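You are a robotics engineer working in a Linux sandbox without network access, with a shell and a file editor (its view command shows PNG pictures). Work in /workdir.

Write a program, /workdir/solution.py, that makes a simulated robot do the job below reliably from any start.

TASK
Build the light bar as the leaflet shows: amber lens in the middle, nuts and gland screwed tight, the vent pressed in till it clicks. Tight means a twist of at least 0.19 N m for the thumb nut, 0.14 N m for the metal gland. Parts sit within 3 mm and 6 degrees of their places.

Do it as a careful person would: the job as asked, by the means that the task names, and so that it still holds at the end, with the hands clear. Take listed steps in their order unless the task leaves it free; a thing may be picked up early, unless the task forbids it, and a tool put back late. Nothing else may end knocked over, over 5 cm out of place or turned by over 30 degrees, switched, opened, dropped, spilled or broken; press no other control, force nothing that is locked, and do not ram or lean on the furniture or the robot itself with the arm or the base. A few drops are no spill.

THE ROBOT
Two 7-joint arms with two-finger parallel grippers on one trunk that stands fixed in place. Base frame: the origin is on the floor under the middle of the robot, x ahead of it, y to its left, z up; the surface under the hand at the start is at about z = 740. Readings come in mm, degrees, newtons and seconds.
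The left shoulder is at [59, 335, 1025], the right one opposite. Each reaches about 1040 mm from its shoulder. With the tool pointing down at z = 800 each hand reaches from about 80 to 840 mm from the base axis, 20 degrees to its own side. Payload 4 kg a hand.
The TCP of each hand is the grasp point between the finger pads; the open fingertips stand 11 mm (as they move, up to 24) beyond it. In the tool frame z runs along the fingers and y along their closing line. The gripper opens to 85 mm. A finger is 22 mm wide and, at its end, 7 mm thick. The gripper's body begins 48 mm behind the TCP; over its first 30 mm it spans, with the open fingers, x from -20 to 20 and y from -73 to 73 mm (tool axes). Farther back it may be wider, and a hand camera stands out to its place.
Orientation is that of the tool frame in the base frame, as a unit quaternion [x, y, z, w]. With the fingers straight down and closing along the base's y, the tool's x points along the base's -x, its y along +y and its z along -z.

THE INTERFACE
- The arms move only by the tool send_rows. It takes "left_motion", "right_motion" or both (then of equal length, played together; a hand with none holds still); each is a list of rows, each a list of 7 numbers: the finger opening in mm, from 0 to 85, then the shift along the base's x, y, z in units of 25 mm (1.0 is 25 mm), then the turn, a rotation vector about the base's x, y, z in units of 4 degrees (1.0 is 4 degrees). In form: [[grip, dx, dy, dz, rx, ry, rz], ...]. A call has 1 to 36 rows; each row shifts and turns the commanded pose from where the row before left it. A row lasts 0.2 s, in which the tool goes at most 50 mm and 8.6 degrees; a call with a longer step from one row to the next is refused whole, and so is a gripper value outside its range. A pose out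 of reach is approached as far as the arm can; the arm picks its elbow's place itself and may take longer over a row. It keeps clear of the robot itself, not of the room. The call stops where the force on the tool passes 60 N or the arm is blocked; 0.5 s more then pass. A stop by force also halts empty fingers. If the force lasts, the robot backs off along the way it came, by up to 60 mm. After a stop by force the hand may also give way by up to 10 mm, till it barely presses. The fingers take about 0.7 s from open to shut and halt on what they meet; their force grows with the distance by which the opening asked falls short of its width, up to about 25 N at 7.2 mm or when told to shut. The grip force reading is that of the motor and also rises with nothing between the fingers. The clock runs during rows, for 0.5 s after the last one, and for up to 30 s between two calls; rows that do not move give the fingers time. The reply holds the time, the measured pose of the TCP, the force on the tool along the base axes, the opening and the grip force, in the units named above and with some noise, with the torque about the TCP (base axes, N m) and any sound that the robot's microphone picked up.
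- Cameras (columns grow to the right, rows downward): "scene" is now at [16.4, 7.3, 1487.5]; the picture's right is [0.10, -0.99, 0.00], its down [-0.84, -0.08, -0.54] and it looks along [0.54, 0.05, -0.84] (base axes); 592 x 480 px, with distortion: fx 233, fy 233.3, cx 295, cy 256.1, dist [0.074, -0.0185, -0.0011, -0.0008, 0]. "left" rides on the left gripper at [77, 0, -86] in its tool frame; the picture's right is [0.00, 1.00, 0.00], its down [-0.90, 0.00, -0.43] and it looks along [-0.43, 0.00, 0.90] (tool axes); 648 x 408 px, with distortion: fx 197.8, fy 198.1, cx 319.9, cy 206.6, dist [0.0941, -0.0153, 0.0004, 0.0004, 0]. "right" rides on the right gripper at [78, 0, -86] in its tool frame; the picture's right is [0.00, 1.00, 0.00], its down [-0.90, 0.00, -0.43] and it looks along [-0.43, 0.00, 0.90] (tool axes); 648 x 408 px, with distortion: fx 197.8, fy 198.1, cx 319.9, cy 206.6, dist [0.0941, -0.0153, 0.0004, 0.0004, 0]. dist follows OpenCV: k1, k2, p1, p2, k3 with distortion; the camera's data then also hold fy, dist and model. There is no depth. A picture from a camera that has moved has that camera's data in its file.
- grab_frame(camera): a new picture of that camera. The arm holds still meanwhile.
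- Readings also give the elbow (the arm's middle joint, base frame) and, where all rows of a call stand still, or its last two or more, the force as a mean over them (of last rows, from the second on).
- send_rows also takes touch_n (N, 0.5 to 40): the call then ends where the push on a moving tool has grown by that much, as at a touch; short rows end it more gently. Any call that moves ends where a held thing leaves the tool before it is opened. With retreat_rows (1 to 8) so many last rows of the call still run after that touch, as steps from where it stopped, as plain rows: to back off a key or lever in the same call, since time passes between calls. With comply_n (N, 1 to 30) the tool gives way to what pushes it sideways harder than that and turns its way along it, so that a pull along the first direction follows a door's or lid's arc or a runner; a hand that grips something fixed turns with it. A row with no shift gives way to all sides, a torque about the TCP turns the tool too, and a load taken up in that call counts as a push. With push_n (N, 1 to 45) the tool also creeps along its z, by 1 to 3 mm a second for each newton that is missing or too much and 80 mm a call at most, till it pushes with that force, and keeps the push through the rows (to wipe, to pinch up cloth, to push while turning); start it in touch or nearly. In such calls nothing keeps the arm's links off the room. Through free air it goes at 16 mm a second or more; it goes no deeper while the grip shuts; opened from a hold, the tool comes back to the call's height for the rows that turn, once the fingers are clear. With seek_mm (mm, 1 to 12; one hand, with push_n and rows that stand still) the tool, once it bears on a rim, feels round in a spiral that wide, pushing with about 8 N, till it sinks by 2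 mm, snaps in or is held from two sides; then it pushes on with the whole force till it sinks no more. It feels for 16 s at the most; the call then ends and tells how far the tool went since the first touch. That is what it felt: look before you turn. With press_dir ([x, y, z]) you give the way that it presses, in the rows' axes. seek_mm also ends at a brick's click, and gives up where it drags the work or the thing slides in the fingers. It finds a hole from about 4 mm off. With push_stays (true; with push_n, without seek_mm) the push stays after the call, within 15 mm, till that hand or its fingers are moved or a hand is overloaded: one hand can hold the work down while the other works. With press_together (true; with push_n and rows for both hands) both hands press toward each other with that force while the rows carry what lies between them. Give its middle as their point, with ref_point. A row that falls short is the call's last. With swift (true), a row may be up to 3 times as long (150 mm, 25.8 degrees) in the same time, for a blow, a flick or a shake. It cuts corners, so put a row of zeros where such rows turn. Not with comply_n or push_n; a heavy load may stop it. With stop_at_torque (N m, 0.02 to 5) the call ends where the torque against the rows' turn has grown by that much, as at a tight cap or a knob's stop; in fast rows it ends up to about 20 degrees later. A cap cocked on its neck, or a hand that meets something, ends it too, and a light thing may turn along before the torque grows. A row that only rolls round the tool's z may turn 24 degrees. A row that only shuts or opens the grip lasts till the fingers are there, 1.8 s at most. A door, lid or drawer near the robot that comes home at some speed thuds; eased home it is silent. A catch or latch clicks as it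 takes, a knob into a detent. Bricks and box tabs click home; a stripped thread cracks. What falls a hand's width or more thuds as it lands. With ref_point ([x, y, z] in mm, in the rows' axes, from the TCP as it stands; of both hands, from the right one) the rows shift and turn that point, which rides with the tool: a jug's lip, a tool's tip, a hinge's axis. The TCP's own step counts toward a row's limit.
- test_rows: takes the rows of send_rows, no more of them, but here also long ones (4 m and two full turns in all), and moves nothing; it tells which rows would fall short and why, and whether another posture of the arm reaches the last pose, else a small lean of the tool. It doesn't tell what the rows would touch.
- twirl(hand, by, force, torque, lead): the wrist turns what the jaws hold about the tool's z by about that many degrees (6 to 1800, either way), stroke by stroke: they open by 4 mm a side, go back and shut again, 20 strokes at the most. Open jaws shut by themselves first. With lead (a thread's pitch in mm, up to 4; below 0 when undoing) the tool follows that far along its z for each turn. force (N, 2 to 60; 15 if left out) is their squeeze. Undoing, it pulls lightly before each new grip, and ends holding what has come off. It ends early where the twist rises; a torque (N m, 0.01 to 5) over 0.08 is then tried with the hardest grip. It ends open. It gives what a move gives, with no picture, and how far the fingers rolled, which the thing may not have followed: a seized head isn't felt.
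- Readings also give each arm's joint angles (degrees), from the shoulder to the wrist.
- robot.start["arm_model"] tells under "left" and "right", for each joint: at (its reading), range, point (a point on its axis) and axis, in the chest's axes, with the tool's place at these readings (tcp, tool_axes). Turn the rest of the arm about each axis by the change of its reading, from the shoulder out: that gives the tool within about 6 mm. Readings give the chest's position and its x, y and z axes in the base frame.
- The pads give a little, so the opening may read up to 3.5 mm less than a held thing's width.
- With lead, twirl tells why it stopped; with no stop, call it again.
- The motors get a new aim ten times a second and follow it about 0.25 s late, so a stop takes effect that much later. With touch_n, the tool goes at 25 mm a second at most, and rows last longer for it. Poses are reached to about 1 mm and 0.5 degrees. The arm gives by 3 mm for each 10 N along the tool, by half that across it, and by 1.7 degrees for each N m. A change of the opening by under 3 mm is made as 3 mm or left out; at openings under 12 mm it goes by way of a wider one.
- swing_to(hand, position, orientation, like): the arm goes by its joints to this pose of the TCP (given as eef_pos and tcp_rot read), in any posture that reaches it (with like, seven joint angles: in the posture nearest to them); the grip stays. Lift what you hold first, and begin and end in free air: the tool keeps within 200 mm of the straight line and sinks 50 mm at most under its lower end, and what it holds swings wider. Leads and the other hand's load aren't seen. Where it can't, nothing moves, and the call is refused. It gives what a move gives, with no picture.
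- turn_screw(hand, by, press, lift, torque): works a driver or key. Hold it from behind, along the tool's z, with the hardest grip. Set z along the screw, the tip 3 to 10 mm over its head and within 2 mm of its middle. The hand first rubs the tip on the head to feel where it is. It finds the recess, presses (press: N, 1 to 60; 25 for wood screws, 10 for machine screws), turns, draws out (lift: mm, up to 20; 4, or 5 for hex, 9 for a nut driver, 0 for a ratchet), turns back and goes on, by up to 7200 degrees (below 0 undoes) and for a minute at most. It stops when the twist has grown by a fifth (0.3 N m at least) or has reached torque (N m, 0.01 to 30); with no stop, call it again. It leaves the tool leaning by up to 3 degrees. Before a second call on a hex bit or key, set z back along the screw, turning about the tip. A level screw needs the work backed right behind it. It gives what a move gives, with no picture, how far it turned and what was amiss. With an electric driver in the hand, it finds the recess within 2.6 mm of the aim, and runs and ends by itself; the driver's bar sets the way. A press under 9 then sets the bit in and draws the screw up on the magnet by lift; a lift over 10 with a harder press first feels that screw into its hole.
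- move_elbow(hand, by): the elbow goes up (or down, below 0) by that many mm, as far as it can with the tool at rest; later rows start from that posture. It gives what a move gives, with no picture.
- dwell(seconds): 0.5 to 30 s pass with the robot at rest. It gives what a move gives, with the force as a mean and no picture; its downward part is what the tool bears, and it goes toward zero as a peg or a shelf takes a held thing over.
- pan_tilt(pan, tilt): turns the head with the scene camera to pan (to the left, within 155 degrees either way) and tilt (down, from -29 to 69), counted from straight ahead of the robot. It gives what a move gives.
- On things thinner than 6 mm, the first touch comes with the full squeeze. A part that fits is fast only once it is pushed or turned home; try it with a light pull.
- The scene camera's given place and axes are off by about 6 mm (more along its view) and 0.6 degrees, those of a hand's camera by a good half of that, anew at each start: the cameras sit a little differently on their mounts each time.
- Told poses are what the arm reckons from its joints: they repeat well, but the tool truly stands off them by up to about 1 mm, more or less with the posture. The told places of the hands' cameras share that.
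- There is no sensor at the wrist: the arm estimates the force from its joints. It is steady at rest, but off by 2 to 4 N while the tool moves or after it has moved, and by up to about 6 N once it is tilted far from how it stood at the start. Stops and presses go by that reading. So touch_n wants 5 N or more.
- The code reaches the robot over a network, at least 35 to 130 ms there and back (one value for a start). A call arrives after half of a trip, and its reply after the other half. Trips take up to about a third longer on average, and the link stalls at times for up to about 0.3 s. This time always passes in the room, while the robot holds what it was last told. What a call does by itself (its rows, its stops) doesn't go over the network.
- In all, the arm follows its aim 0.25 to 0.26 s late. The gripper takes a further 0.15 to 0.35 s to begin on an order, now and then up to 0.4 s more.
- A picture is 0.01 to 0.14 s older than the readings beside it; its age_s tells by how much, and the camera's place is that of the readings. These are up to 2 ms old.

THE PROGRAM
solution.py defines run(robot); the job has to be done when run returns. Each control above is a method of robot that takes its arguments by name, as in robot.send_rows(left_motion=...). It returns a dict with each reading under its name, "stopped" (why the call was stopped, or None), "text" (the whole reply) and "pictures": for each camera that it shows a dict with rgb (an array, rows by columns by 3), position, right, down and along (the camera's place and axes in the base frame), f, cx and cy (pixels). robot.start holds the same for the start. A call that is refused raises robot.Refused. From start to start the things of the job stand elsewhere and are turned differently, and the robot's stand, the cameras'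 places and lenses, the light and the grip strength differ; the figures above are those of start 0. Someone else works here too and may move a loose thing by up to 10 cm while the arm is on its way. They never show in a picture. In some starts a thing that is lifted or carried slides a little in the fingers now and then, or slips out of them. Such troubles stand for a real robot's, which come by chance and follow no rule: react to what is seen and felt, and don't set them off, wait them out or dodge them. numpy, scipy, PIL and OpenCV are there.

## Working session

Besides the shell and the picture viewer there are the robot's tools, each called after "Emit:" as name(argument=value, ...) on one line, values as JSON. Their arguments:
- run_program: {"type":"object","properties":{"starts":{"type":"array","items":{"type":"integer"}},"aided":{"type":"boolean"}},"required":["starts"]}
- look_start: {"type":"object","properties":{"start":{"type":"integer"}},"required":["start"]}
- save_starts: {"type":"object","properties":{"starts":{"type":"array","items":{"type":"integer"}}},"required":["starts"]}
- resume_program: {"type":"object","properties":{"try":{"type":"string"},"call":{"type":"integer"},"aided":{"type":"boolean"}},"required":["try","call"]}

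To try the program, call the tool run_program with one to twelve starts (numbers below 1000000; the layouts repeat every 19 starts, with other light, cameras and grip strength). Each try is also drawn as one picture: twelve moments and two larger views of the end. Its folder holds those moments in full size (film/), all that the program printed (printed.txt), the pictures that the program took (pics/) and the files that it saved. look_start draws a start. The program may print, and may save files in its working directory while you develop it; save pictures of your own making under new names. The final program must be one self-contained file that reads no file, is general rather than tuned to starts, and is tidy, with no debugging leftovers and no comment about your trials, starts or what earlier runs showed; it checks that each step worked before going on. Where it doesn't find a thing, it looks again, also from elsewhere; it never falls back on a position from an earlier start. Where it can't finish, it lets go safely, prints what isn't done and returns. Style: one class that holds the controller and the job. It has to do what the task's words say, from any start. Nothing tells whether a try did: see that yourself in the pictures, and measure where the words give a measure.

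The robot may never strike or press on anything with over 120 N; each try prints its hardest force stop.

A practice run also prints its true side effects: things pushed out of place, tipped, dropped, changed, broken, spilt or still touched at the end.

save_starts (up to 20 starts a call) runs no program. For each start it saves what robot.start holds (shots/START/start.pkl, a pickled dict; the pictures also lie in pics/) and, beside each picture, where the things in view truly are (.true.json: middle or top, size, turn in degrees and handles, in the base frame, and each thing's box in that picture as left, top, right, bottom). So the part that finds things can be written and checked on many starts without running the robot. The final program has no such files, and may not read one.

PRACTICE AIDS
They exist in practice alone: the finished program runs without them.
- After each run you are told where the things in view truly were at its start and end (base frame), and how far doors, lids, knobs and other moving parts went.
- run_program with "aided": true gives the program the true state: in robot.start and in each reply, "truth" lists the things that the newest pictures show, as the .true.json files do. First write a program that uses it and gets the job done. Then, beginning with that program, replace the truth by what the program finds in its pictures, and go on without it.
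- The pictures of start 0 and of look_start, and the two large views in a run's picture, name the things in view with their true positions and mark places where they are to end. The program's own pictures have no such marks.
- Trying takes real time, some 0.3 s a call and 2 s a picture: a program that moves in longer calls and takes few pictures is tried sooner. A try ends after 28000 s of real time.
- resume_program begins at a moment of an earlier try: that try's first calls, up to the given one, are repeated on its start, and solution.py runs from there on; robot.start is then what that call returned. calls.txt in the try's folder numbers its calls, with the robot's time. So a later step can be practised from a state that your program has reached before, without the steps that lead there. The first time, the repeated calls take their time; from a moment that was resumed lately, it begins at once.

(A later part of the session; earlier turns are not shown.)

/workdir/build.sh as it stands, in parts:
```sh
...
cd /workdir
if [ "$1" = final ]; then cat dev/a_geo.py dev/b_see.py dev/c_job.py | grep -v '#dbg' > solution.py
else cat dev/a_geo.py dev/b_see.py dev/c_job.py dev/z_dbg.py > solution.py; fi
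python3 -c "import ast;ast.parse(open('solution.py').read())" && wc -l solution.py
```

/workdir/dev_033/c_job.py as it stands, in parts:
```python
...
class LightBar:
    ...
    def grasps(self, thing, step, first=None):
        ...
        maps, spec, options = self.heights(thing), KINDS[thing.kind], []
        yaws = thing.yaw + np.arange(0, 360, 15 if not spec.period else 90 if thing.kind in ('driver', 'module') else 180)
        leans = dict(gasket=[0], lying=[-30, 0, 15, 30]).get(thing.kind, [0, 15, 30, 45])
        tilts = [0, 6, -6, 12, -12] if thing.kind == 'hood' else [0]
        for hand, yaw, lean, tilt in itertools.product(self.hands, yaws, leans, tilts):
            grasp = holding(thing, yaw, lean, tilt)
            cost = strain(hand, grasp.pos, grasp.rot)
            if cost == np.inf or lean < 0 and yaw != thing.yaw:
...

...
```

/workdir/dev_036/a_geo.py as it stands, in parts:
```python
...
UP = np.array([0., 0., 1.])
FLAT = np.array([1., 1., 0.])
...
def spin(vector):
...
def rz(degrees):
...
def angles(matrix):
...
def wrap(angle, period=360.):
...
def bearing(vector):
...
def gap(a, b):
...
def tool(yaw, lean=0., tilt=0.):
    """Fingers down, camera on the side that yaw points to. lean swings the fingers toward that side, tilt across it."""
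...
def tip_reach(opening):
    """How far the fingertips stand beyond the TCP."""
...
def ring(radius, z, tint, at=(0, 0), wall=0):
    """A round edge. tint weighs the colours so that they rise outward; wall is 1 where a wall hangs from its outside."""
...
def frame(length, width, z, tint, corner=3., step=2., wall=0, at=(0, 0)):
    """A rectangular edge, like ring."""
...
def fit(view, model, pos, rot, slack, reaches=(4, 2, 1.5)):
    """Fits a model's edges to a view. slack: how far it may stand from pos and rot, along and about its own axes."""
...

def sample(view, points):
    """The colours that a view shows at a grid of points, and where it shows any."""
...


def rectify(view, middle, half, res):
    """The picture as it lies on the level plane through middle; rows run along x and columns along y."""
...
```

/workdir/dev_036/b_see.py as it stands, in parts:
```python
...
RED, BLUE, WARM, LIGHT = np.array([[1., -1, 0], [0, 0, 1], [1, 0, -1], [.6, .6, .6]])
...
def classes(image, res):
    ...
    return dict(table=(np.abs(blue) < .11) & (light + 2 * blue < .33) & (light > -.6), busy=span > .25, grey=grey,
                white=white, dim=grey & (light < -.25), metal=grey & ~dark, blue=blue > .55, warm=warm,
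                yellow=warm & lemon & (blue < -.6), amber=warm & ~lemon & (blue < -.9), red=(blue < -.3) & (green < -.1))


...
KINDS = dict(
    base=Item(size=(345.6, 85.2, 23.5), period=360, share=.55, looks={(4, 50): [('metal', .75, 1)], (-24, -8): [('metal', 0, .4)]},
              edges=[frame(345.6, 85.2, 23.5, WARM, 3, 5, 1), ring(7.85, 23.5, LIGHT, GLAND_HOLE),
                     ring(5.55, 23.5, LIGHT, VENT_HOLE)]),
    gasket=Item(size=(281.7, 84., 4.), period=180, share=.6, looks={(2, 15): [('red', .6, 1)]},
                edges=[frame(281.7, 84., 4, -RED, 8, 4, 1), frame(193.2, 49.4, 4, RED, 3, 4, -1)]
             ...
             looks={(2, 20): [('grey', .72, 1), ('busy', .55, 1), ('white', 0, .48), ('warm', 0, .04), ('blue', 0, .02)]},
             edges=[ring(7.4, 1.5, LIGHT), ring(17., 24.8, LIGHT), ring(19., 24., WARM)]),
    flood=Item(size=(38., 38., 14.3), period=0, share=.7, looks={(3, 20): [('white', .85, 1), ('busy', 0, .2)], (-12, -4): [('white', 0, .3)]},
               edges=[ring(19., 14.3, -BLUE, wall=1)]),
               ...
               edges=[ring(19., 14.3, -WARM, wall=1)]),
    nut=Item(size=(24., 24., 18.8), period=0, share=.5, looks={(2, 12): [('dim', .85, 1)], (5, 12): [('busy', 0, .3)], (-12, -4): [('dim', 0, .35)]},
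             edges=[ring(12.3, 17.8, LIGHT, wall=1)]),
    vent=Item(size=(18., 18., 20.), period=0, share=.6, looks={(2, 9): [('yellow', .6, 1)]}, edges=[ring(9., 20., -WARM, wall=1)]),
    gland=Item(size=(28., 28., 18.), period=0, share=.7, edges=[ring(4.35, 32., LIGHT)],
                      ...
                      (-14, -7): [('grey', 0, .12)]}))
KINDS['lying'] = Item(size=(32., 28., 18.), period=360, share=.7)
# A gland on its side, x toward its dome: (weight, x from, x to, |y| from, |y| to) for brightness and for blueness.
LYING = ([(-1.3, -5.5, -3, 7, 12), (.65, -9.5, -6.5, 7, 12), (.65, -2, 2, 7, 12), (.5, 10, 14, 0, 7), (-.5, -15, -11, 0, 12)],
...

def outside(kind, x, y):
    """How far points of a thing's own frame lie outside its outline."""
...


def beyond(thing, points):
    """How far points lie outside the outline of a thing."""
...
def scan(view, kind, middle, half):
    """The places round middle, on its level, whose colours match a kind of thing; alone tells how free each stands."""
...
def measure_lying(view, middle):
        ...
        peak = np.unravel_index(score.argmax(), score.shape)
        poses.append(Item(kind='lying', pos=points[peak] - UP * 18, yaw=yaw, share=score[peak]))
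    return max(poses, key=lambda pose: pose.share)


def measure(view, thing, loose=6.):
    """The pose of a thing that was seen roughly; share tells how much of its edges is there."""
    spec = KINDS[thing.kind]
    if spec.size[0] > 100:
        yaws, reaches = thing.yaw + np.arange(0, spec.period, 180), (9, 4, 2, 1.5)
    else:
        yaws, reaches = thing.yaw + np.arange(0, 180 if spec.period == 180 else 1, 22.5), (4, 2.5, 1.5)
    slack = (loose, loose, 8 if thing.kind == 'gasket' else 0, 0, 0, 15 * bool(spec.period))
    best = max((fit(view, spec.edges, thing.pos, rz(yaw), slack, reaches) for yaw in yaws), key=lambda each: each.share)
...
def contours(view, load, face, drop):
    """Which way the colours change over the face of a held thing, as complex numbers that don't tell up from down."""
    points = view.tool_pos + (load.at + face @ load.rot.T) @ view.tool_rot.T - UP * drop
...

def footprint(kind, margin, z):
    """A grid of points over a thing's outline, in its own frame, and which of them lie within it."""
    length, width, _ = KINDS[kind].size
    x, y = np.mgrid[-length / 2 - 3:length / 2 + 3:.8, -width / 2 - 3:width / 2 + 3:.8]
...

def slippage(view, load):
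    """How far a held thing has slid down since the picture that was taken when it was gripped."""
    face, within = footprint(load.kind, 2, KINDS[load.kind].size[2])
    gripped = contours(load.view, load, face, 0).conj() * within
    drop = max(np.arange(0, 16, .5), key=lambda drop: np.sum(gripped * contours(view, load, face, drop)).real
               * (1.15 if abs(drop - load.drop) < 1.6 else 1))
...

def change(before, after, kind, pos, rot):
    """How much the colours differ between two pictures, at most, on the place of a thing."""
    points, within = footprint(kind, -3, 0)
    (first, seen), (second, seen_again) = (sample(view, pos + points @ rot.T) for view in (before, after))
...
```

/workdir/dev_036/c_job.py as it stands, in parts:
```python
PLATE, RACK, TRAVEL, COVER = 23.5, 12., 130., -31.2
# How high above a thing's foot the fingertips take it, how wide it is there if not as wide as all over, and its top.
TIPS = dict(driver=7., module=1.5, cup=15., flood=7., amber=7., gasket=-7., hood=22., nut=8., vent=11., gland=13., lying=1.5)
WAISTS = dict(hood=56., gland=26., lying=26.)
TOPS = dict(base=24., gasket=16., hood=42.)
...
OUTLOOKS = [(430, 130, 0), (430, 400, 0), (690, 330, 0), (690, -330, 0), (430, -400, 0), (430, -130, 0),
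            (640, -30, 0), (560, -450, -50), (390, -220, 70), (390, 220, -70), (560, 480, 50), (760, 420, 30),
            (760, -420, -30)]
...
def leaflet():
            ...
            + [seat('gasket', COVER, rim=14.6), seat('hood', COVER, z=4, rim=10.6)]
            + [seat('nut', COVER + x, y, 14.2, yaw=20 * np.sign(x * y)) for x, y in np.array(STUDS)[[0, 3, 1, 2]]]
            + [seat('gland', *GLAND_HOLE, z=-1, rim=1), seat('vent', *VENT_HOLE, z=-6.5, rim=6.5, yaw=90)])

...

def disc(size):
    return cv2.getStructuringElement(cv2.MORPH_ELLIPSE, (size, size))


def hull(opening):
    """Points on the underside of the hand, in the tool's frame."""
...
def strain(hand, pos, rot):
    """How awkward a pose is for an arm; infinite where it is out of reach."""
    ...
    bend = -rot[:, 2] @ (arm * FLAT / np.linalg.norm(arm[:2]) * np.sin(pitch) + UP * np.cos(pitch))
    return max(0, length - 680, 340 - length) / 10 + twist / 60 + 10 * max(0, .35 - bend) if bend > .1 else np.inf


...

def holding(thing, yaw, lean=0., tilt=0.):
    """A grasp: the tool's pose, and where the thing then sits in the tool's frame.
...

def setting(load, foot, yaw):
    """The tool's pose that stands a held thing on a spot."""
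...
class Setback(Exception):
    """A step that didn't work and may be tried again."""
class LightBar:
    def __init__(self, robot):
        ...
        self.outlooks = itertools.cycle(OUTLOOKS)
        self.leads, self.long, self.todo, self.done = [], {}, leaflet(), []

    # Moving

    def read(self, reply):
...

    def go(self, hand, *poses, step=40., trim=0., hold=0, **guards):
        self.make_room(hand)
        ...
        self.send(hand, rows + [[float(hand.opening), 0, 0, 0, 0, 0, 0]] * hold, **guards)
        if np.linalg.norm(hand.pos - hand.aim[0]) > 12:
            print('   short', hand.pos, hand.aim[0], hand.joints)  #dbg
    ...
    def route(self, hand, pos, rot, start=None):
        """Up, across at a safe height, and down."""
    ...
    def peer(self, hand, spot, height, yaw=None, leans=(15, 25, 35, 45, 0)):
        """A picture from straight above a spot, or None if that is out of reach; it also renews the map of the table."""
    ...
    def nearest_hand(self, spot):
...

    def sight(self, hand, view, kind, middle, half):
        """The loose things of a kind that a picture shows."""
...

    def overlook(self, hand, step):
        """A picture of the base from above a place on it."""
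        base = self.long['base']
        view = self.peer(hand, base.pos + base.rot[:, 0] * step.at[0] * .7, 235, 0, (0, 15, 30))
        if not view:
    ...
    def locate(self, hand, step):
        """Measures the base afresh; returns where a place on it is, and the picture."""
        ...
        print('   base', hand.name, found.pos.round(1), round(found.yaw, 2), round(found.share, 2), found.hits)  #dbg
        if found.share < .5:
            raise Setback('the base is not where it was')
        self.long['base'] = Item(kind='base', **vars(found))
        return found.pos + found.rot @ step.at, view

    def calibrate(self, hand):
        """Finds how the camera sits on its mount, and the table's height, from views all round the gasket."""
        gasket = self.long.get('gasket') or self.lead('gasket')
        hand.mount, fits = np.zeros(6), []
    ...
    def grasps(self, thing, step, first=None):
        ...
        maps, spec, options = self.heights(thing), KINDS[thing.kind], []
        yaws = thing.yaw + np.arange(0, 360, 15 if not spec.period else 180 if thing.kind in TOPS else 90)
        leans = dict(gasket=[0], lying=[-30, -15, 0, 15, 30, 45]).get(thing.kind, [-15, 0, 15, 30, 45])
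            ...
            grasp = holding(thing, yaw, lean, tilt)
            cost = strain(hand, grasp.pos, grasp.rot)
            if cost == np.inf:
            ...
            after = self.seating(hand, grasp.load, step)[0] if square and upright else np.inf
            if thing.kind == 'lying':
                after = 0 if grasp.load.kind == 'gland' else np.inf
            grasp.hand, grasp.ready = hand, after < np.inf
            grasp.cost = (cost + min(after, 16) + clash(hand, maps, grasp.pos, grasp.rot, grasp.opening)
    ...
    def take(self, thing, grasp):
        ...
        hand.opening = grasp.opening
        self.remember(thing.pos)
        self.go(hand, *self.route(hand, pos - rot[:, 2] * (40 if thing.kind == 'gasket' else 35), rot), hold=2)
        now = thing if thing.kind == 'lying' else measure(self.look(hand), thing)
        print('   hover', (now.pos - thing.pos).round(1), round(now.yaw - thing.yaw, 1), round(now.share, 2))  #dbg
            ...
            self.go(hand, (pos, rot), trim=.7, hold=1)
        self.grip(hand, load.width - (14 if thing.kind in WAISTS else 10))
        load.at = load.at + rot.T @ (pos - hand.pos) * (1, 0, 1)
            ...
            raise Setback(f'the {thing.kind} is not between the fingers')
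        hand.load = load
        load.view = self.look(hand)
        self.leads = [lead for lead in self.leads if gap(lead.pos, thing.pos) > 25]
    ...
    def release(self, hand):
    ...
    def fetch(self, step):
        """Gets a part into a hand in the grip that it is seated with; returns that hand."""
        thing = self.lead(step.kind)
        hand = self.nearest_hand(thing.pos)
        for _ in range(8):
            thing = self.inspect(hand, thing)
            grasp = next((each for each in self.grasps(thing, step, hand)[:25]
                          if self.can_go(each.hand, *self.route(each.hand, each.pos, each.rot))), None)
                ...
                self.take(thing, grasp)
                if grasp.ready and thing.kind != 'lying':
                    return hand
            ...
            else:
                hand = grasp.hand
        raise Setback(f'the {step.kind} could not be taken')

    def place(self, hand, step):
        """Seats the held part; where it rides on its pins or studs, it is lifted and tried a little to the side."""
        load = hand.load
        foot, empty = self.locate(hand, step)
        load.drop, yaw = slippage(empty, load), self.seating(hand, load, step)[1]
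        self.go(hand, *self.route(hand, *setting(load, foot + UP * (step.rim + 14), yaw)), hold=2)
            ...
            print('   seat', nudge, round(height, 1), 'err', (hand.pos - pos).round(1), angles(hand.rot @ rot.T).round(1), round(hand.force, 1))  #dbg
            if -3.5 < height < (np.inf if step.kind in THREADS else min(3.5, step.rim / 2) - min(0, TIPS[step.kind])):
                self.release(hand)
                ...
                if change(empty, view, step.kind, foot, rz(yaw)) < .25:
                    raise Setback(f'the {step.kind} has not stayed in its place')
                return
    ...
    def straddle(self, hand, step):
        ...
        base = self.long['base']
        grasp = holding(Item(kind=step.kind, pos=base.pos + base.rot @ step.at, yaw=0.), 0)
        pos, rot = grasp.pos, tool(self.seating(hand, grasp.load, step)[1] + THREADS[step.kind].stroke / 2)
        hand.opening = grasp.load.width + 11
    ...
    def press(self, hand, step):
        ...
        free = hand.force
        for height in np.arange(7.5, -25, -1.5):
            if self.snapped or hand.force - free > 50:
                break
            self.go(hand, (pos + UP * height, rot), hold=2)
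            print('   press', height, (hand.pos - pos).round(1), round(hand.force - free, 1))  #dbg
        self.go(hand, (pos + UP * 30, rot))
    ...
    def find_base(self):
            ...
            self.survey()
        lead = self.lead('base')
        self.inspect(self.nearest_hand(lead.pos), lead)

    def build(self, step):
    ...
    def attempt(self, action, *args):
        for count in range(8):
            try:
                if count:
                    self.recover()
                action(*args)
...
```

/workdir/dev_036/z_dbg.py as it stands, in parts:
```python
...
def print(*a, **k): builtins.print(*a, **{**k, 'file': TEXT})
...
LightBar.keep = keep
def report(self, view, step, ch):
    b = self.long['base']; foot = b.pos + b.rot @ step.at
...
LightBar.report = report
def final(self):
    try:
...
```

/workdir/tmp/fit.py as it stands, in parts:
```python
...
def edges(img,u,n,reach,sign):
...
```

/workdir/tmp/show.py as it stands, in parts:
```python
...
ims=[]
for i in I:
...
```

```bash
cd /workdir; python3 - <<'E'
import re
def edit(path, pairs):
    s=open(path).read()
    for a,b in pairs:
        assert s.count(a)==1,(s.count(a),a)
        s=s.replace(a,b)
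    open(path,'w').write(s)
def between(path,a,b):
    s=open(path).read(); i=s.index(a); return s[i:s.index(b,i)] if b else s[i:]
B='dev/b_see.py'
edit(B,[
("white=white, dim=grey & (light < -.25), metal=grey & ~dark, blue=blue > .55, warm=warm,",
 "white=white, pale=grey & (light > -.03), dim=grey & (light < -.25), metal=grey & ~dark, blue=blue > .55, warm=warm,"),
("edges=[ring(7.4, 1.5, LIGHT), ring(17., 24.8, LIGHT), ring(19., 24., WARM)]","edges=[ring(17., 24.8, LIGHT), ring(7.4, 1.5, LIGHT), ring(19., 24., WARM)]"),
("looks={(3, 20): [('white', .85, 1), ('busy', 0, .2)]","looks={(3, 20): [('pale', .85, 1), ('busy', 0, .2)]"),
("nut=Item(size=(24., 24., 18.8), period=0, share=.5,","nut=Item(size=(24., 24., 18.8), period=0, share=.62,"),
("vent=Item(size=(18., 18., 20.), period=0, share=.6,","vent=Item(size=(18., 18., 20.), period=0, share=.8,"),
("KINDS['lying'] = Item(size=(32., 28., 18.), period=360, share=.7)\n",
'''# Parts that have fallen over. tilt: how far. then: the pose that they are turned into next.
# bodies: (shade, rings as radius and distance from the middle of the head) to draw them by, the hindmost first.
FALLEN = {
    'tipped cup': Item(size=(44., 38., 18.5), period=360, share=.6, tilt=59, then='cup',
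                       looks={(9, 22): [('grey', .6, 1), ('busy', .45, 1), ('warm', 0, .1)], (-12, -4): [('grey', 0, .25)]},
                       bodies=[(60, [(7, -21.4), (7, -6)]), (150, [(13, -8), (16.3, 5.4)]), (255, [(16.3, 5.4)])]),
    'lying nut': Item(size=(28., 24., 12.), period=360, share=.74, tilt=90, then='nut',
                      looks={(5, 14): [('grey', .65, 1), ('dim', .45, 1)], (-12, -5): [('grey', 0, .3)]},
                      bodies=[(60, [(6, -13.2), (6, -5.6)]), (255, [(12, -5.6), (12, 5.6)])]),
    'upturned nut': Item(size=(24., 24., 12.), period=0, share=1., tilt=180, then='lying nut',
                         looks={(1, 4): [('dim', .55, 1)], (5, 12): [('grey', .7, 1), ('busy', .5, 1)], (-12, -5): [('grey', 0, .3)]},
                         bodies=[(255, [(12, -5.6), (12, 5.6)]), (100, [(6.5, -13.2)]), (255, [(3, -13.2)])]),
    'lying vent': Item(size=(28., 18., 9.), period=360, share=.65, tilt=90, then='vent', looks={(7, 14): [('yellow', .6, 1)]},
                       bodies=[(60, [(4.5, -13.7), (4.5, -6.2)]), (255, [(9, -6.2), (9, 6.2)])]),
    'lying gland': Item(size=(32., 28., 18.), period=360, share=.7, tilt=90, then='gland', looks={})}
KINDS.update(FALLEN)
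# How high the middle of a part's head is above the table.
HEADS = {'cup': 19.4, 'tipped cup': 18.5, 'nut': 13.2, 'lying nut': 12., 'upturned nut': 5.6, 'vent': 13.7, 'lying vent': 9.,
         'gland': 16., 'lying gland': 12.}
'''),
("def outside(kind, x, y):","def part_of(kind):\n    return kind.split()[-1]\n\n\ndef outside(kind, x, y):"),
("Item(kind='lying', pos","Item(kind='lying gland', pos"),
(between(B,"def measure(view, thing, loose=6.):","    if spec.size[0] > 100:\n        yaws"),
'''def grain(image, least):
    """Which way the colours change in a picture, as complex numbers that don't tell up from down."""
    down, right = np.gradient(ndimage.gaussian_filter(np.log(image + 25), (1, 1, 0)), axis=(0, 1))
    change = np.sum((down + 1j * right) ** 2, 2)
    return change / (abs(change) + least)


def measure_fallen(view, thing):
    """The pose of a part that has fallen over, from how a drawing of it matches the picture's edges and colours."""
    spec, head = KINDS[thing.kind], thing.pos + UP * HEADS[thing.kind]
    image, _, points = rectify(view, head, (45, 45), .6)
    masks, seen, poses = classes(image, .6), grain(image, .006), []
    body = np.float32(masks['yellow'] if part_of(thing.kind) == 'vent' else ~masks['table'])
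    for yaw in np.arange(0, spec.period or 1, 5.):
        drawing = np.zeros((101, 101), np.uint8)
        for shade, rings in spec.bodies:
            rays = head - view.pos + np.vstack([ring(*each, None).points for each in rings]) @ (rz(yaw) @ spin([0, spec.tilt, 0])).T
            flat = view.pos - head + rays * (head[2] - view.pos[2]) / rays[:, 2:]
            cv2.fillConvexPoly(drawing, cv2.convexHull(np.int32((flat[:, 1::-1] / .6 + 50) * 16)), shade, cv2.LINE_AA, 4)
        lines, inner = grain(np.float32(drawing)[..., None], .03), np.uint8(drawing > 30)
        outer = cv2.dilate(inner, disc(13)) - inner
        score = (sum(cv2.filter2D(half(seen), -1, half(lines)) for half in (np.real, np.imag)) / abs(lines).sum()
                 + cv2.filter2D(body, -1, inner / inner.sum() - outer / outer.sum()) / 2)
        score *= np.linalg.norm(points - head, axis=2) < 18
        peak = np.unravel_index(score.argmax(), score.shape)
        poses.append(Item(kind=thing.kind, pos=points[peak] - head + thing.pos, yaw=yaw, share=score[peak]))
    return max(poses, key=lambda pose: pose.share)


def measure(view, thing):
    """The pose of an upright thing that was seen roughly; share tells how much of its edges is there."""
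    spec = KINDS[thing.kind]
'''),
("slack = (loose, loose, 8","slack = (6, 6, 8"),
(between(B,'''    """Which way the colours change over the face''',"\n\ndef footprint"),
'''    """The grain over the face of a held thing."""
    points = view.tool_pos + (load.at + face @ load.rot.T) @ view.tool_rot.T - UP * drop
    image, valid = sample(Item(**{**vars(view), 'hidden': view.fingers}), points)
    return grain(image, .003) * ndimage.binary_erosion(valid, iterations=2)
'''),
(between(B,"def footprint","def slippage"),""),
('''    face, within = footprint(load.kind, 2, KINDS[load.kind].size[2])
    gripped = contours(load.view, load, face, 0).conj() * within
''','''    length, width, top = KINDS[load.kind].size
    x, y = np.mgrid[-length / 2 - 3:length / 2 + 3:.8, -width / 2 - 3:width / 2 + 3:.8]
    face = np.stack([x, y, top + 0 * x], -1)
    gripped = contours(load.view, load, face, 0).conj() * (beyond(Item(kind=load.kind, pos=np.zeros(3), yaw=0.), face) < 2)
'''),
(between(B,"\n\ndef change(",None),""),
])
edit('dev/a_geo.py',[("def sample(view, points):","def disc(size):\n    return cv2.getStructuringElement(cv2.MORPH_ELLIPSE, (size, size))\n\n\ndef sample(view, points):")])
C='dev/c_job.py'
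edit(C,[
("gland=13., lying=1.5)","gland=13.)"),
("WAISTS = dict(hood=56., gland=26., lying=26.)","WAISTS = dict(hood=56., gland=26.)"),
("def disc(size):\n    return cv2.getStructuringElement(cv2.MORPH_ELLIPSE, (size, size))\n\n\n",""),
("14.2, yaw=20 * np.sign(x * y))","14.2, 6, 20 * np.sign(x * y))"),
("z=-1, rim=1)","z=-1, rim=2)"),
("    return max(0, length - 680, 340 - length) / 10 + twist / 60 + 10 * max(0, .35 - bend) if bend > .1 else np.inf\n",
 "    cramp = max(0, length - 680, 340 - length, 430 - np.linalg.norm(arm + 2 * hand.shoulder * (0, 1, 0)))\n"
 "    return cramp / 10 + twist / 60 + 10 * max(0, .35 - bend) if bend > .1 else np.inf\n"),
(between(C,"def holding(","def setting("),
'''def holding(thing, floor, yaw, lean=0., tilt=0.):
    """A grasp: the tool's pose, and where the thing then sits in the tool's frame.

    A fallen part that is taken with the tool leaning toward its top is held as the pose that it is to be put down in."""
    kind, spec, level, rot = thing.kind, KINDS[thing.kind], tool(yaw, lean), tool(yaw, lean, tilt)
    length, width, _ = spec.size
    width = length if spec.period and abs(wrap(yaw - thing.yaw, 180)) > 45 else WAISTS.get(part_of(kind), width)
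    pose, foot = rz(thing.yaw if spec.period else yaw), np.zeros(3)
    if kind in FALLEN:
        kind = spec.then if lean == -30 and (yaw == thing.yaw or not spec.period) else kind
        turn = spec.tilt - getattr(KINDS[kind], 'tilt', 0)
        depth = min((HEADS[each] - 1.5 - 11 * abs(np.sin(slant))) / np.cos(slant)
                    for each, slant in zip((thing.kind, kind), np.radians([lean, lean + turn])))
        pose = pose @ spin([0, turn, 0])
        tips, foot = UP * HEADS[thing.kind] + level[:, 2] * min(depth, 9), UP * HEADS[thing.kind] - pose[:, 2] * HEADS[kind]
    else:
        sag = 11 * np.sin(np.radians(lean))
        tips = UP * (max(TIPS[kind], floor + 1 - thing.pos[2]) + abs(sag)) + rz(yaw)[:, 0] * sag
    load = Item(kind=kind, width=width, drop=0., under=max(0, -tips[2]), rot=level.T @ pose,
                at=level.T @ (foot - tips) + UP * tip_reach(width))
    return Item(pos=thing.pos + tips - rot[:, 2] * tip_reach(width), rot=rot, load=load, opening=min(85, width + 14))


'''),
("        self.leads, self.long, self.todo, self.done = [], {}, leaflet(), []\n",
 "        self.leads, self.long, self.todo, self.done = [], {}, leaflet(), []\n        self.failed_grasps, self.retries = [], 0\n"),
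("def go(self, hand, *poses, step=40., trim=0., hold=0, **guards):","def go(self, hand, *poses, step=40., trim=0., hold=0, give=12., **guards):"),
("        if np.linalg.norm(hand.pos - hand.aim[0]) > 12:","        if np.linalg.norm(hand.pos - hand.aim[0]) > give:"),
(between(C,"    def sight(","    def overlook("),
'''    def sight(self, hand, view, part, middle, half):
        """The loose parts of a kind that a picture shows, upright or fallen over."""
        level = middle * FLAT + UP * (hand.table + RACK * (part == 'gasket'))
        finds = [find for kind in KINDS if part_of(kind) == part and KINDS[kind].looks for find in scan(view, kind, level, half)]
        return [find for find in finds if all(beyond(thing, find.pos) > 0 for name, thing in self.long.items()
                                              if name in ('base', 'hood') and name != part)]

    def survey(self):
        x, y, yaw = next(self.outlooks)
        spot = np.array([x, y, 0.])
        hand = self.nearest_hand(spot)
        view = self.peer(hand, spot, 330, yaw, (25, 10, 40))
        for part in {'base', *(step.kind for step in self.todo)} if view else ():
            for find in self.sight(hand, view, part, spot, 420 if part in TOPS else 300):
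                find.kind, find.alone = part, find.alone * (.7 if find.kind in FALLEN else 1)
                twins = [lead for lead in self.leads if lead.kind == part and gap(lead.pos, find.pos) < 25]
                self.leads = [lead for lead in self.leads if not any(lead is twin for twin in twins)]
                self.leads.append(max(twins + [find], key=lambda lead: lead.alone))
                if part == 'hood' and find.alone > .75:
                    self.long.setdefault(part, find)

    def remember(self, spot, part=None):
        """Notes the first place to look for a part, by default the one that is next."""
        self.leads.append(Item(kind=part or self.todo[0].kind, pos=spot, yaw=0., alone=2.))

    def inspect(self, hand, lead):
        """Measures a thing from close above, and follows it if it has been moved; None if it isn't there."""
        part, long = part_of(lead.kind), lead.kind in TOPS
        for _ in range(3):
            yaw = 0 if long else bearing(lead.pos - hand.shoulder) + (0, 50, -50)[self.retries % 3]
            view = self.peer(hand, lead.pos, 230 if long else 150 if part == 'gland' else 175, yaw)
            finds = self.sight(hand, view, part, lead.pos, 260 if long else 130) if view else []
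            things = [(measure_gland if part == 'gland' else measure_fallen if find.kind in FALLEN else measure)(view, find)
                      for find in finds]
            print('   inspect', hand.name, lead.kind, lead.pos.round(), [(t.kind, *t.pos.round(1), round(t.yaw, 1), round(t.share, 2)) for t in things])  #dbg
            things = [thing for thing in things if thing.share > KINDS[thing.kind].share]
            if not things:
                return None
            lead = min(things, key=lambda thing: gap(thing.pos, lead.pos) / 50 - thing.share + (thing.kind in FALLEN))
            if gap(lead.pos, view.pos) < 20:
                if long:
                    self.long[part] = lead
                return lead
        return None

    def find(self, part):
        """Follows up the places where a part was seen, and looks over the table from place after place, till it is measured."""
        tried = []
        for count in range(len(OUTLOOKS) + 1):
            least = .78 if count < 3 else .45 if count < 7 else 0
            while fair := [i for i, lead in enumerate(self.leads) if lead.kind == part and lead.alone > least
                           and all(gap(lead.pos, spot) > 15 for spot in tried)]:
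                lead = self.leads.pop(max(fair, key=lambda i: self.leads[i].alone))
                if thing := self.inspect(self.nearest_hand(lead.pos), lead):
                    return thing
                tried.append(lead.pos)
            self.survey()
        raise Setback(f'no {part} in sight')

'''),
("view = self.peer(hand, base.pos + base.rot[:, 0] * step.at[0] * .7, 235, 0, (0, 15, 30))","view = self.peer(hand, base.pos + base.rot[:, 0] * step.at[0] * .7, height, 0, (0, 15, 30))"),
("def overlook(self, hand, step):","def overlook(self, hand, step, height=235):"),
("        if found.share < .5:\n            raise","        if found.share < .5:\n            self.remember(base.pos, 'base')\n            self.find('base')\n            raise"),
("    def calibrate(self, hand):",'''    def shows(self, hand, step, height):
        """Whether the outline of a part is seen in its place."""
        base, spec, view = self.long['base'], KINDS[step.kind], self.overlook(hand, step, height)
        found = fit(view, spec.edges[:1], base.pos + base.rot @ step.at, base.rot, (2, 2, 0, 0, 0, 3 * bool(spec.period)), (2, 1.5))
        print('   confirm', (found.pos - base.pos - base.rot @ step.at)[:2].round(1), round(found.share, 2))  #dbg
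        return found.share > .7 * spec.share

    def calibrate(self, hand):'''),
("gasket = self.long.get('gasket') or self.lead('gasket')","gasket = self.long.get('gasket') or self.find('gasket')"),
(between(C,"        yaws = thing.yaw + np.arange(0, 360, 15 if","            cost = strain(hand, grasp.pos"),
'''        yaws = thing.yaw + np.arange(0, 360, 15 if not spec.period else 90 if thing.kind in ('driver', 'module') else 180)
        leans = [0] if thing.kind == 'gasket' else [-30] * (thing.kind in FALLEN) + [-15, 0, 15, 30, 45]
        tilts = [0, 6, -6, 12, -12] if thing.kind == 'hood' else [0]
        for hand, yaw, lean, tilt in itertools.product(self.hands, yaws, leans, tilts):
            grasp = holding(thing, hand.table, yaw, lean, tilt)
'''),
('''            if thing.kind == 'lying':
                after = 0 if grasp.load.kind == 'gland' else np.inf
''','''            if thing.kind in FALLEN:
                after = np.inf if grasp.load.kind == thing.kind else 0
            cost += sum(4 + 8 * (np.linalg.norm(angles(old.rot @ grasp.rot.T)) < 25)
                        for old in self.failed_grasps if old.hand is hand and gap(old.pos, grasp.pos) < 40)
'''),
("        self.remember(thing.pos)\n        self.go(hand, *self.route(hand, pos - rot","        self.remember(thing.pos)\n        self.failed_grasps.append(grasp)\n        self.go(hand, *self.route(hand, pos - rot"),
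("now = thing if thing.kind == 'lying' else","now = thing if thing.kind in FALLEN else"),
("(14 if thing.kind in WAISTS else 10)","(14 if part_of(thing.kind) in WAISTS else 10)"),
("        hand.load = load\n        load.view","        self.failed_grasps.pop()\n        hand.load = load\n        load.view"),
(between(C,"        thing = self.lead(step.kind)\n","            grasp = next(("),
'''        thing = self.find(step.kind)
        hand = self.nearest_hand(thing.pos)
        for _ in range(10):
'''),
("if grasp.ready and thing.kind != 'lying':","if grasp.ready and thing.kind not in FALLEN:"),
("                hand = grasp.hand\n","                hand = grasp.hand\n            thing = self.inspect(hand, thing)\n            if not thing:\n                raise Setback(f'the {step.kind} is not where it was seen')\n"),
("foot, empty = self.locate(hand, step)\n        load.drop, yaw = slippage(empty, load)","foot, view = self.locate(hand, step)\n        load.drop, yaw = slippage(view, load)"),
(between(C,"            if -3.5 < height < (np.inf","                    raise Setback(f'the {step.kind} has not stayed"),
'''            if -3.5 < height < min(3.5, step.rim / 2) + load.under:
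                self.release(hand)
                if not any(self.shows(hand, step, distance) for distance in (235, 190)):
'''),
("grasp = holding(Item(kind=step.kind, pos=base.pos + base.rot @ step.at, yaw=0.), 0)\n        pos, rot","grasp = holding(Item(kind=step.kind, pos=base.pos + base.rot @ step.at, yaw=0.), hand.table, 0)\n        pos, rot"),
("grasp = holding(Item(kind=step.kind, pos=base.pos + base.rot @ step.at, yaw=0.), 0)\n        pos =","grasp = holding(Item(kind=step.kind, pos=base.pos + base.rot @ step.at, yaw=0.), hand.table, 0)\n        pos ="),
("np.arange(7.5, -25, -1.5):","np.arange(7., -34, -2.):"),
("            self.go(hand, (pos + UP * height, rot), hold=2)\n            print('   press'","            self.go(hand, (pos + UP * height, rot), hold=2, give=40)\n            print('   press'"),
("        lead = self.lead('base')\n        self.inspect(self.nearest_hand(lead.pos), lead)\n","        self.find('base')\n"),
('''        for count in range(8):
            try:
                if count:
''','''        self.failed_grasps = []
        for self.retries in range(8):
            try:
                if self.retries:
'''),
])
s=open('dev/z_dbg.py').read()
s=s[:s.index('def report(')]+s[s.index('def final('):]
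open('dev/z_dbg.py','w').write(s)
E
./build.sh; cd tmp; cat > t50.py <<'E'
from R import *
import collections
globals().update({k:v for k,v in vars(G).items() if not k.startswith('__') and k not in('view','hand','log')})
def judge(v,part,m):
    finds=[f for k in KINDS if part_of(k)==part and KINDS[k].looks for f in scan(v,k,m,45) if gap(f.pos,m)<25]
    return [(measure_fallen if f.kind in FALLEN else measure)(v,f) for f in finds]
E=pickle.load(open('drops.pkl','rb')); S=collections.defaultdict(list); W=collections.Counter()
for e in E:
    k,t=e['dropped']; v=view(e); m=np.array([*t['centre'][:2],e['hand']['table']])
    for part in ('cup','nut','vent'):
        T=judge(v,part,m)
        for x in T: S[k,t['tilt'],x.kind].append(round(float(x.share),2))
        T=[x for x in T if x.share>KINDS[x.kind].share]
        if T or part==k: W[k,t['tilt'],min(T,key=lambda x:gap(x.pos,m)/50-x.share+(x.kind in FALLEN)).kind if T else None]+=1
for k in sorted(S): print(k,len(S[k]),min(S[k]),max(S[k]))
print(W)
E
time python3 t50.py
```

```text
1155 solution.py
('amber', 0, 'lying vent') 9 0.42 0.48
('amber', 0, 'vent') 9 0.22 0.48
('cup', 0, 'cup') 9 0.72 0.82
('cup', 0, 'lying nut') 8 0.41 0.49
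('cup', 0, 'tipped cup') 9 0.45 0.53
('cup', 7, 'cup') 1 0.52 0.52
('cup', 7, 'tipped cup') 2 0.48 0.52
('cup', 37, 'cup') 1 0.33 0.33
('cup', 37, 'lying nut') 1 0.42 0.42
('cup', 37, 'tipped cup') 1 0.5 0.5
('cup', 37, 'upturned nut') 1 0.38 0.38
('cup', 59, 'cup') 17 0.14 0.3
('cup', 59, 'lying nut') 3 0.45 0.46
('cup', 59, 'tipped cup') 18 0.65 0.9
('driver', 0, 'tipped cup') 7 0.52 0.55
('flood', 0, 'tipped cup') 19 0.48 0.52
('module', 0, 'tipped cup') 24 0.52 0.62
('module', 19, 'tipped cup') 1 0.56 0.56
('nut', 0, 'lying nut') 22 0.54 0.58
('nut', 0, 'nut') 22 0.81 1.0
('nut', 0, 'tipped cup') 22 0.58 0.62
('nut', 55, 'lying nut') 1 0.5 0.5
('nut', 55, 'tipped cup') 1 0.55 0.55
('nut', 55, 'upturned nut') 2 0.49 0.72
('nut', 90, 'lying nut') 5 0.84 1.05
('nut', 90, 'tipped cup') 3 0.48 0.5
('nut', 90, 'upturned nut') 4 0.52 0.62
('nut', 148, 'lying nut') 1 0.54 0.54
('nut', 148, 'tipped cup') 1 0.53 0.53
('nut', 148, 'upturned nut') 1 0.7 0.7
('nut', 180, 'lying nut') 9 0.62 0.68
('nut', 180, 'tipped cup') 9 0.57 0.62
('nut', 180, 'upturned nut') 9 1.01 1.14
('vent', 0, 'lying vent') 7 0.62 0.67
('vent', 0, 'vent') 7 1.0 1.0
('vent', 90, 'lying vent') 4 0.75 0.96
('vent', 90, 'vent') 4 0.37 0.48
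Counter({('nut', 0, 'nut'): 22, ('cup', 59, 'tipped cup'): 18, ('nut', 0, 'tipped cup'): 11, ('nut', 180, 'upturned nut'): 9, ('cup', 0, 'cup'): 9, ('vent', 0, 'vent'): 7, ('nut', 180, 'tipped cup'): 7, ('nut', 90, 'lying nut'): 5, ('module', 0, 'tipped cup'): 5, ('vent', 90, 'lying vent'): 4, ('cup', 7, 'cup'): 1, ('nut', 148, None): 1, ('nut', 55, None): 1, ('cup', 37, None): 1})
real	2m14.977s
user	2m14.610s
sys	0m0.416s
```

```bash
cd /workdir/tmp; cat > t51.py <<'E'
from R import *
import collections
globals().update({k:v for k,v in vars(G).items() if not k.startswith('__') and k not in('view','hand','log')})
E=pickle.load(open('drops.pkl','rb')); S=collections.defaultdict(list)
items=[((e['dropped'][0],e['dropped'][1]['tilt']),view(e),np.array([*e['dropped'][1]['centre'][:2],e['hand']['table']])) for e in E]
items+=[(('gland',90),v,t.pos) for v,t in pickle.load(open('lying.pkl','rb'))[::4]]
names=('grey','busy','dim','white','warm','blue')
for key,v,m in items:
    img,valid,p=rectify(v,m+UP*18.5,(40,40),1.25); C=classes(img,1.25); r=np.linalg.norm((p-m)[...,:2],axis=2)
    S[key].append([C[n][r<13].mean() for n in names]+[C['grey'][(r>13)&(r<19)].mean()])
print(names)
for k in sorted(S):
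    if len(S[k])>2: a=np.array(S[k]); print(k,len(a),a.min(0),a.max(0))
out=[]
for key,v,m in items:
    if key[0]=='gland': out.append([measure_fallen(v,Item(kind=k,pos=m)).share for k in ('tipped cup','lying nut')])
print(np.min(out,0),np.max(out,0))
E
time python3 t51.py
```

```text
('grey', 'busy', 'dim', 'white', 'warm', 'blue')
('amber', 0) 10 [0.   0.38 0.   0.   0.81 0.   0.  ] [0.   0.51 0.   0.   0.9  0.   0.  ]
('cup', 0) 9 [0.74 0.95 0.33 0.06 0.   0.   0.85] [0.79 1.   0.57 0.17 0.   0.   1.  ]
('cup', 59) 18 [0.69 0.82 0.03 0.01 0.   0.   0.35] [0.94 0.96 0.26 0.64 0.   0.01 0.48]
('driver', 0) 7 [0.88 0.88 0.   0.65 0.   0.09 0.38] [0.9  0.96 0.07 0.75 0.   0.12 0.42]
('flood', 0) 20 [0. 0. 0. 0. 0. 0. 0.] [1.   0.01 0.   1.   0.   0.   1.  ]
('gland', 90) 39 [0.5  0.71 0.   0.04 0.   0.   0.01] [0.86 0.91 0.29 0.7  0.   0.   0.2 ]
('module', 0) 24 [0.67 0.65 0.   0.45 0.21 0.   0.92] [0.71 0.89 0.16 0.67 0.25 0.   0.99]
('nut', 0) 22 [0.72 0.5  0.72 0.   0.   0.   0.  ] [0.79 0.6  0.79 0.   0.   0.   0.  ]
('nut', 90) 5 [0.57 0.87 0.49 0.   0.   0.   0.  ] [0.64 0.99 0.56 0.05 0.   0.   0.01]
('nut', 180) 9 [0.62 1.   0.45 0.   0.   0.   0.  ] [0.7  1.   0.68 0.01 0.   0.01 0.  ]
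('vent', 0) 7 [0.   0.57 0.   0.   0.57 0.   0.  ] [0.   0.82 0.   0.   0.6  0.   0.  ]
('vent', 90) 4 [0.   0.83 0.   0.   0.64 0.   0.  ] [0.   0.95 0.   0.   0.65 0.   0.  ]
[0.41 0.51] [0.69 0.75]
real	0m49.918s
user	0m48.716s
sys	0m1.234s
```

```bash
cd /workdir; cat > tmp/ed.py <<'E'
def edit(path, pairs):
    s=open(path).read()
    for a,b in pairs:
        assert s.count(a)==1,(s.count(a),a)
        s=s.replace(a,b)
    open(path,'w').write(s)
def between(path,a,b):
    s=open(path).read(); i=s.index(a); return s[i:s.index(b,i)] if b else s[i:]
A,B,C='/workdir/dev/a_geo.py','/workdir/dev/b_see.py','/workdir/dev/c_job.py'
E
cd tmp; python3 - <<'E'
from ed import *
edit(B,[
("looks={(9, 22): [('grey', .6, 1), ('busy', .45, 1), ('warm', 0, .1)], (-12, -4): [('grey', 0, .25)]},",
 "looks={(9, 22): [('grey', .6, 1), ('busy', .6, 1), ('dim', 0, .36), ('warm', 0, .06), ('blue', 0, .04)],\n                              (3, 9): [('grey', .26, .75)], (-12, -4): [('grey', 0, .25)]},"),
("period=360, share=.74, tilt=90","period=360, share=.77, tilt=90"),
("period=0, share=1., tilt=180","period=0, share=.88, tilt=180"),
("period=360, share=.65, tilt=90","period=360, share=.68, tilt=90"),
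])
E
cat > t52.py <<'E'
from R import *
import collections
globals().update({k:v for k,v in vars(G).items() if not k.startswith('__') and k not in('view','hand','log')})
# margins of the colour tests on all close looks that led to a grasp
S=collections.defaultdict(list); low=[]
for f in sorted(glob.glob('/workdir/runs/03[367]_start*/log.pkl')):
    L=pickle.load(open(f,'rb'))
    for i,e in enumerate(L):
        if 'dropped' in e and e['dropped'][1]['tilt']==0: k=e['dropped'][0]; m=np.array([*e['dropped'][1]['centre'][:2],e['hand']['table']])
        elif e['tag']=='inspect' and i+1<len(L) and L[i+1]['tag']=='take:hover' and e['kind'] not in TOPS: k=e['kind']; m=None
        else: continue
        try: v=view(e)
        except Exception: continue
        if m is None:
            F=scan(v,k,v.pos*FLAT+UP*e['hand']['table'],30)
            if not F: continue
            m=measure(v,min(F,key=lambda x:gap(x.pos,v.pos))).pos
        img,valid,p=rectify(v,m+UP*KINDS[k].size[2],(40,40),1.25); C=classes(img,1.25); d=-outside(k,*(p-m)[...,:2].transpose(2,0,1))
        for (a,b),cols in KINDS[k].looks.items():
            for c,lo,hi in cols:
                x=C[c][(d>=a)&(d<=b)].mean(); S[k,(a,b),c,lo,hi].append(x)
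                if not lo<=x<=hi: low.append((f.split('/')[-2],i,k,c,round(x,2)))
for k in S: print(k,len(S[k]),np.percentile(S[k],[0,2,50,98,100]).round(2))
print(low)
E
time python3 t52.py
```

```text
('driver', (5, 20), 'white', 0.45, 1) 36 [0.6  0.62 0.68 0.79 0.82]
('driver', (-3, 5), 'blue', 0.15, 1) 36 [0.41 0.41 0.43 0.45 0.46]
('module', (2, 20), 'white', 0.45, 0.88) 119 [0.63 0.63 0.69 0.8  0.81]
('module', (2, 20), 'warm', 0.025, 0.25) 119 [0.11 0.13 0.15 0.16 0.17]
('cup', (2, 20), 'grey', 0.72, 1) 91 [0.79 0.82 0.85 0.88 0.91]
('cup', (2, 20), 'busy', 0.55, 1) 91 [0.96 0.97 0.99 1.   1.  ]
('cup', (2, 20), 'white', 0, 0.48) 91 [0.08 0.09 0.13 0.27 0.28]
('cup', (2, 20), 'warm', 0, 0.04) 91 [0. 0. 0. 0. 0.]
('cup', (2, 20), 'blue', 0, 0.02) 91 [0.   0.   0.   0.   0.01]
('flood', (3, 20), 'pale', 0.85, 1) 71 [0. 1. 1. 1. 1.]
('flood', (3, 20), 'busy', 0, 0.2) 71 [0.   0.03 0.04 0.08 0.11]
('flood', (-12, -4), 'white', 0, 0.3) 71 [0. 0. 0. 0. 0.]
('amber', (2, 20), 'amber', 0.22, 1) 36 [0.49 0.49 0.7  0.81 0.82]
('amber', (2, 20), 'warm', 0.4, 1) 36 [0.8  0.81 0.88 0.92 0.92]
('amber', (2, 20), 'grey', 0, 0.15) 36 [0. 0. 0. 0. 0.]
('nut', (2, 12), 'dim', 0.85, 1) 137 [0.96 0.99 1.   1.   1.  ]
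('nut', (5, 12), 'busy', 0, 0.3) 137 [0.   0.   0.   0.02 0.03]
('nut', (-12, -4), 'dim', 0, 0.35) 137 [0.   0.   0.   0.19 0.3 ]
('gland', (3, 14), 'metal', 0.15, 1) 25 [0.45 0.46 0.51 0.64 0.64]
('gland', (3, 14), 'dim', 0, 0.35) 25 [0.   0.   0.06 0.22 0.22]
('gland', (3, 14), 'warm', 0, 0.1) 25 [0. 0. 0. 0. 0.]
('gland', (6, 14), 'busy', 0.6, 1) 25 [0.77 0.78 0.98 1.   1.  ]
('gland', (-14, -7), 'grey', 0, 0.12) 25 [0.   0.   0.   0.01 0.02]
('vent', (2, 9), 'yellow', 0.6, 1) 33 [0.93 0.95 1.   1.   1.  ]
[('037_start15', 70, 'flood', 'pale', 0.0)]
real	1m17.335s
user	1m14.030s
sys	0m2.390s
```

```bash
cd /workdir/tmp; python3 show.py ../runs/037_start15 69 70; python3 - <<'E'
from R import *
L=L_('037_start15'); print(L[70]['dropped'], L[70]['view']['pos'])
L=L_('037_start11'); a=cv2.imread('a.png')
b=np.hstack([np.ascontiguousarray(L[i]['view']['rgb'][::-1,::-1,::-1]).astype(np.uint8) for i in (3,5)])
cv2.imwrite('a.png',np.vstack([a,b]))
for i in range(0,27):
    print(i,[ (t['centre'],t['yaw']) for t in L[i]['truth'] if t['name']=='lamp gasket'],end='') if i in(0,8,17,26) else 0
E
grep calibrate ../runs/037_start11/dev.txt | sed 's/.*calibrate \(left\|right\)/\1/'; grep -h -o "\] \[0\.[0-9 .]*\]$" ../runs/03[67]_start*/dev.txt | sort | tr '\n' ' '
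```

```text
('flood', {'name': 'flood lens', 'centre': [538.0, 290.0, 749.0], 'size': [38.0, 38.0, 18.0], 'yaw': -153.0, 'tilt': 0, 'foot_top_z': [740.0, 758.0]}) [536.85 289.2  917.93]
0 [([389.0, 53.0, 754.0], -93.0)]8 [([389.0, 53.0, 754.0], -93.0)]17 [([389.0, 53.0, 754.0], -93.0)]26 [([389.0, 53.0, 754.0], -93.0)]left [  1.58  -1.04  -1.96   0.05   0.24  -0.47 388.2   54.7  752.33  87.65  -0.02] [0.28 1.06]
   [9 survey]   [10 calibrate]   unflip left [-90.7, -58.5, -90.0, 93.7, -58.4, 88.3, -66.2]
left [  1.82  -2.    -1.49  -0.09   0.06  -0.32 388.56  54.06 751.92  87.4    0.01] [0.24 1.14]
left [  1.98  -1.67  -1.46  -0.08   0.08  -0.37 387.94  54.57 751.98  87.51  -0.03] [0.3  0.83]
right [  2.2    4.18  -7.08  -0.22   0.1    0.15 388.27  53.26 751.67  87.23  -0.01] [0.12 0.31]
] [0.1  0.27] ] [0.1  0.29] ] [0.1  0.33] ] [0.1  0.35] ] [0.1 0.3] ] [0.11 0.3 ] ] [0.11 0.31] ] [0.11 0.32] ] [0.11 0.32] ] [0.11 0.33] ] [0.11 0.33] ] [0.11 0.33] ] [0.11 0.34] ] [0.11 0.35] ] [0.11 0.36] ] [0.12 0.31] ] [0.12 0.32] ] [0.12 0.34] ] [0.12 0.34] ] [0.12 0.34] ] [0.12 0.35] ] [0.12 0.38] ] [0.13 0.35] ] [0.13 0.35] ] [0.13 0.35] ] [0.13 0.36] ] [0.13 0.36] ] [0.13 0.38] ] [0.13 0.4 ] ] [0.13 0.41] ] [0.14 0.36] ] [0.14 0.38] ] [0.15 0.39] ] [0.15 0.4 ] ] [0.15 0.4 ] ] [0.16 0.42] ] [0.16 0.43] ] [0.16 0.44] ] [0.16 0.44] ] [0.17 0.42] ] [0.19 0.5 ] ] [0.2  0.74] ] [0.21 0.57] ] [0.24 1.14] ] [0.28 1.06] ] [0.3  0.83] 
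```

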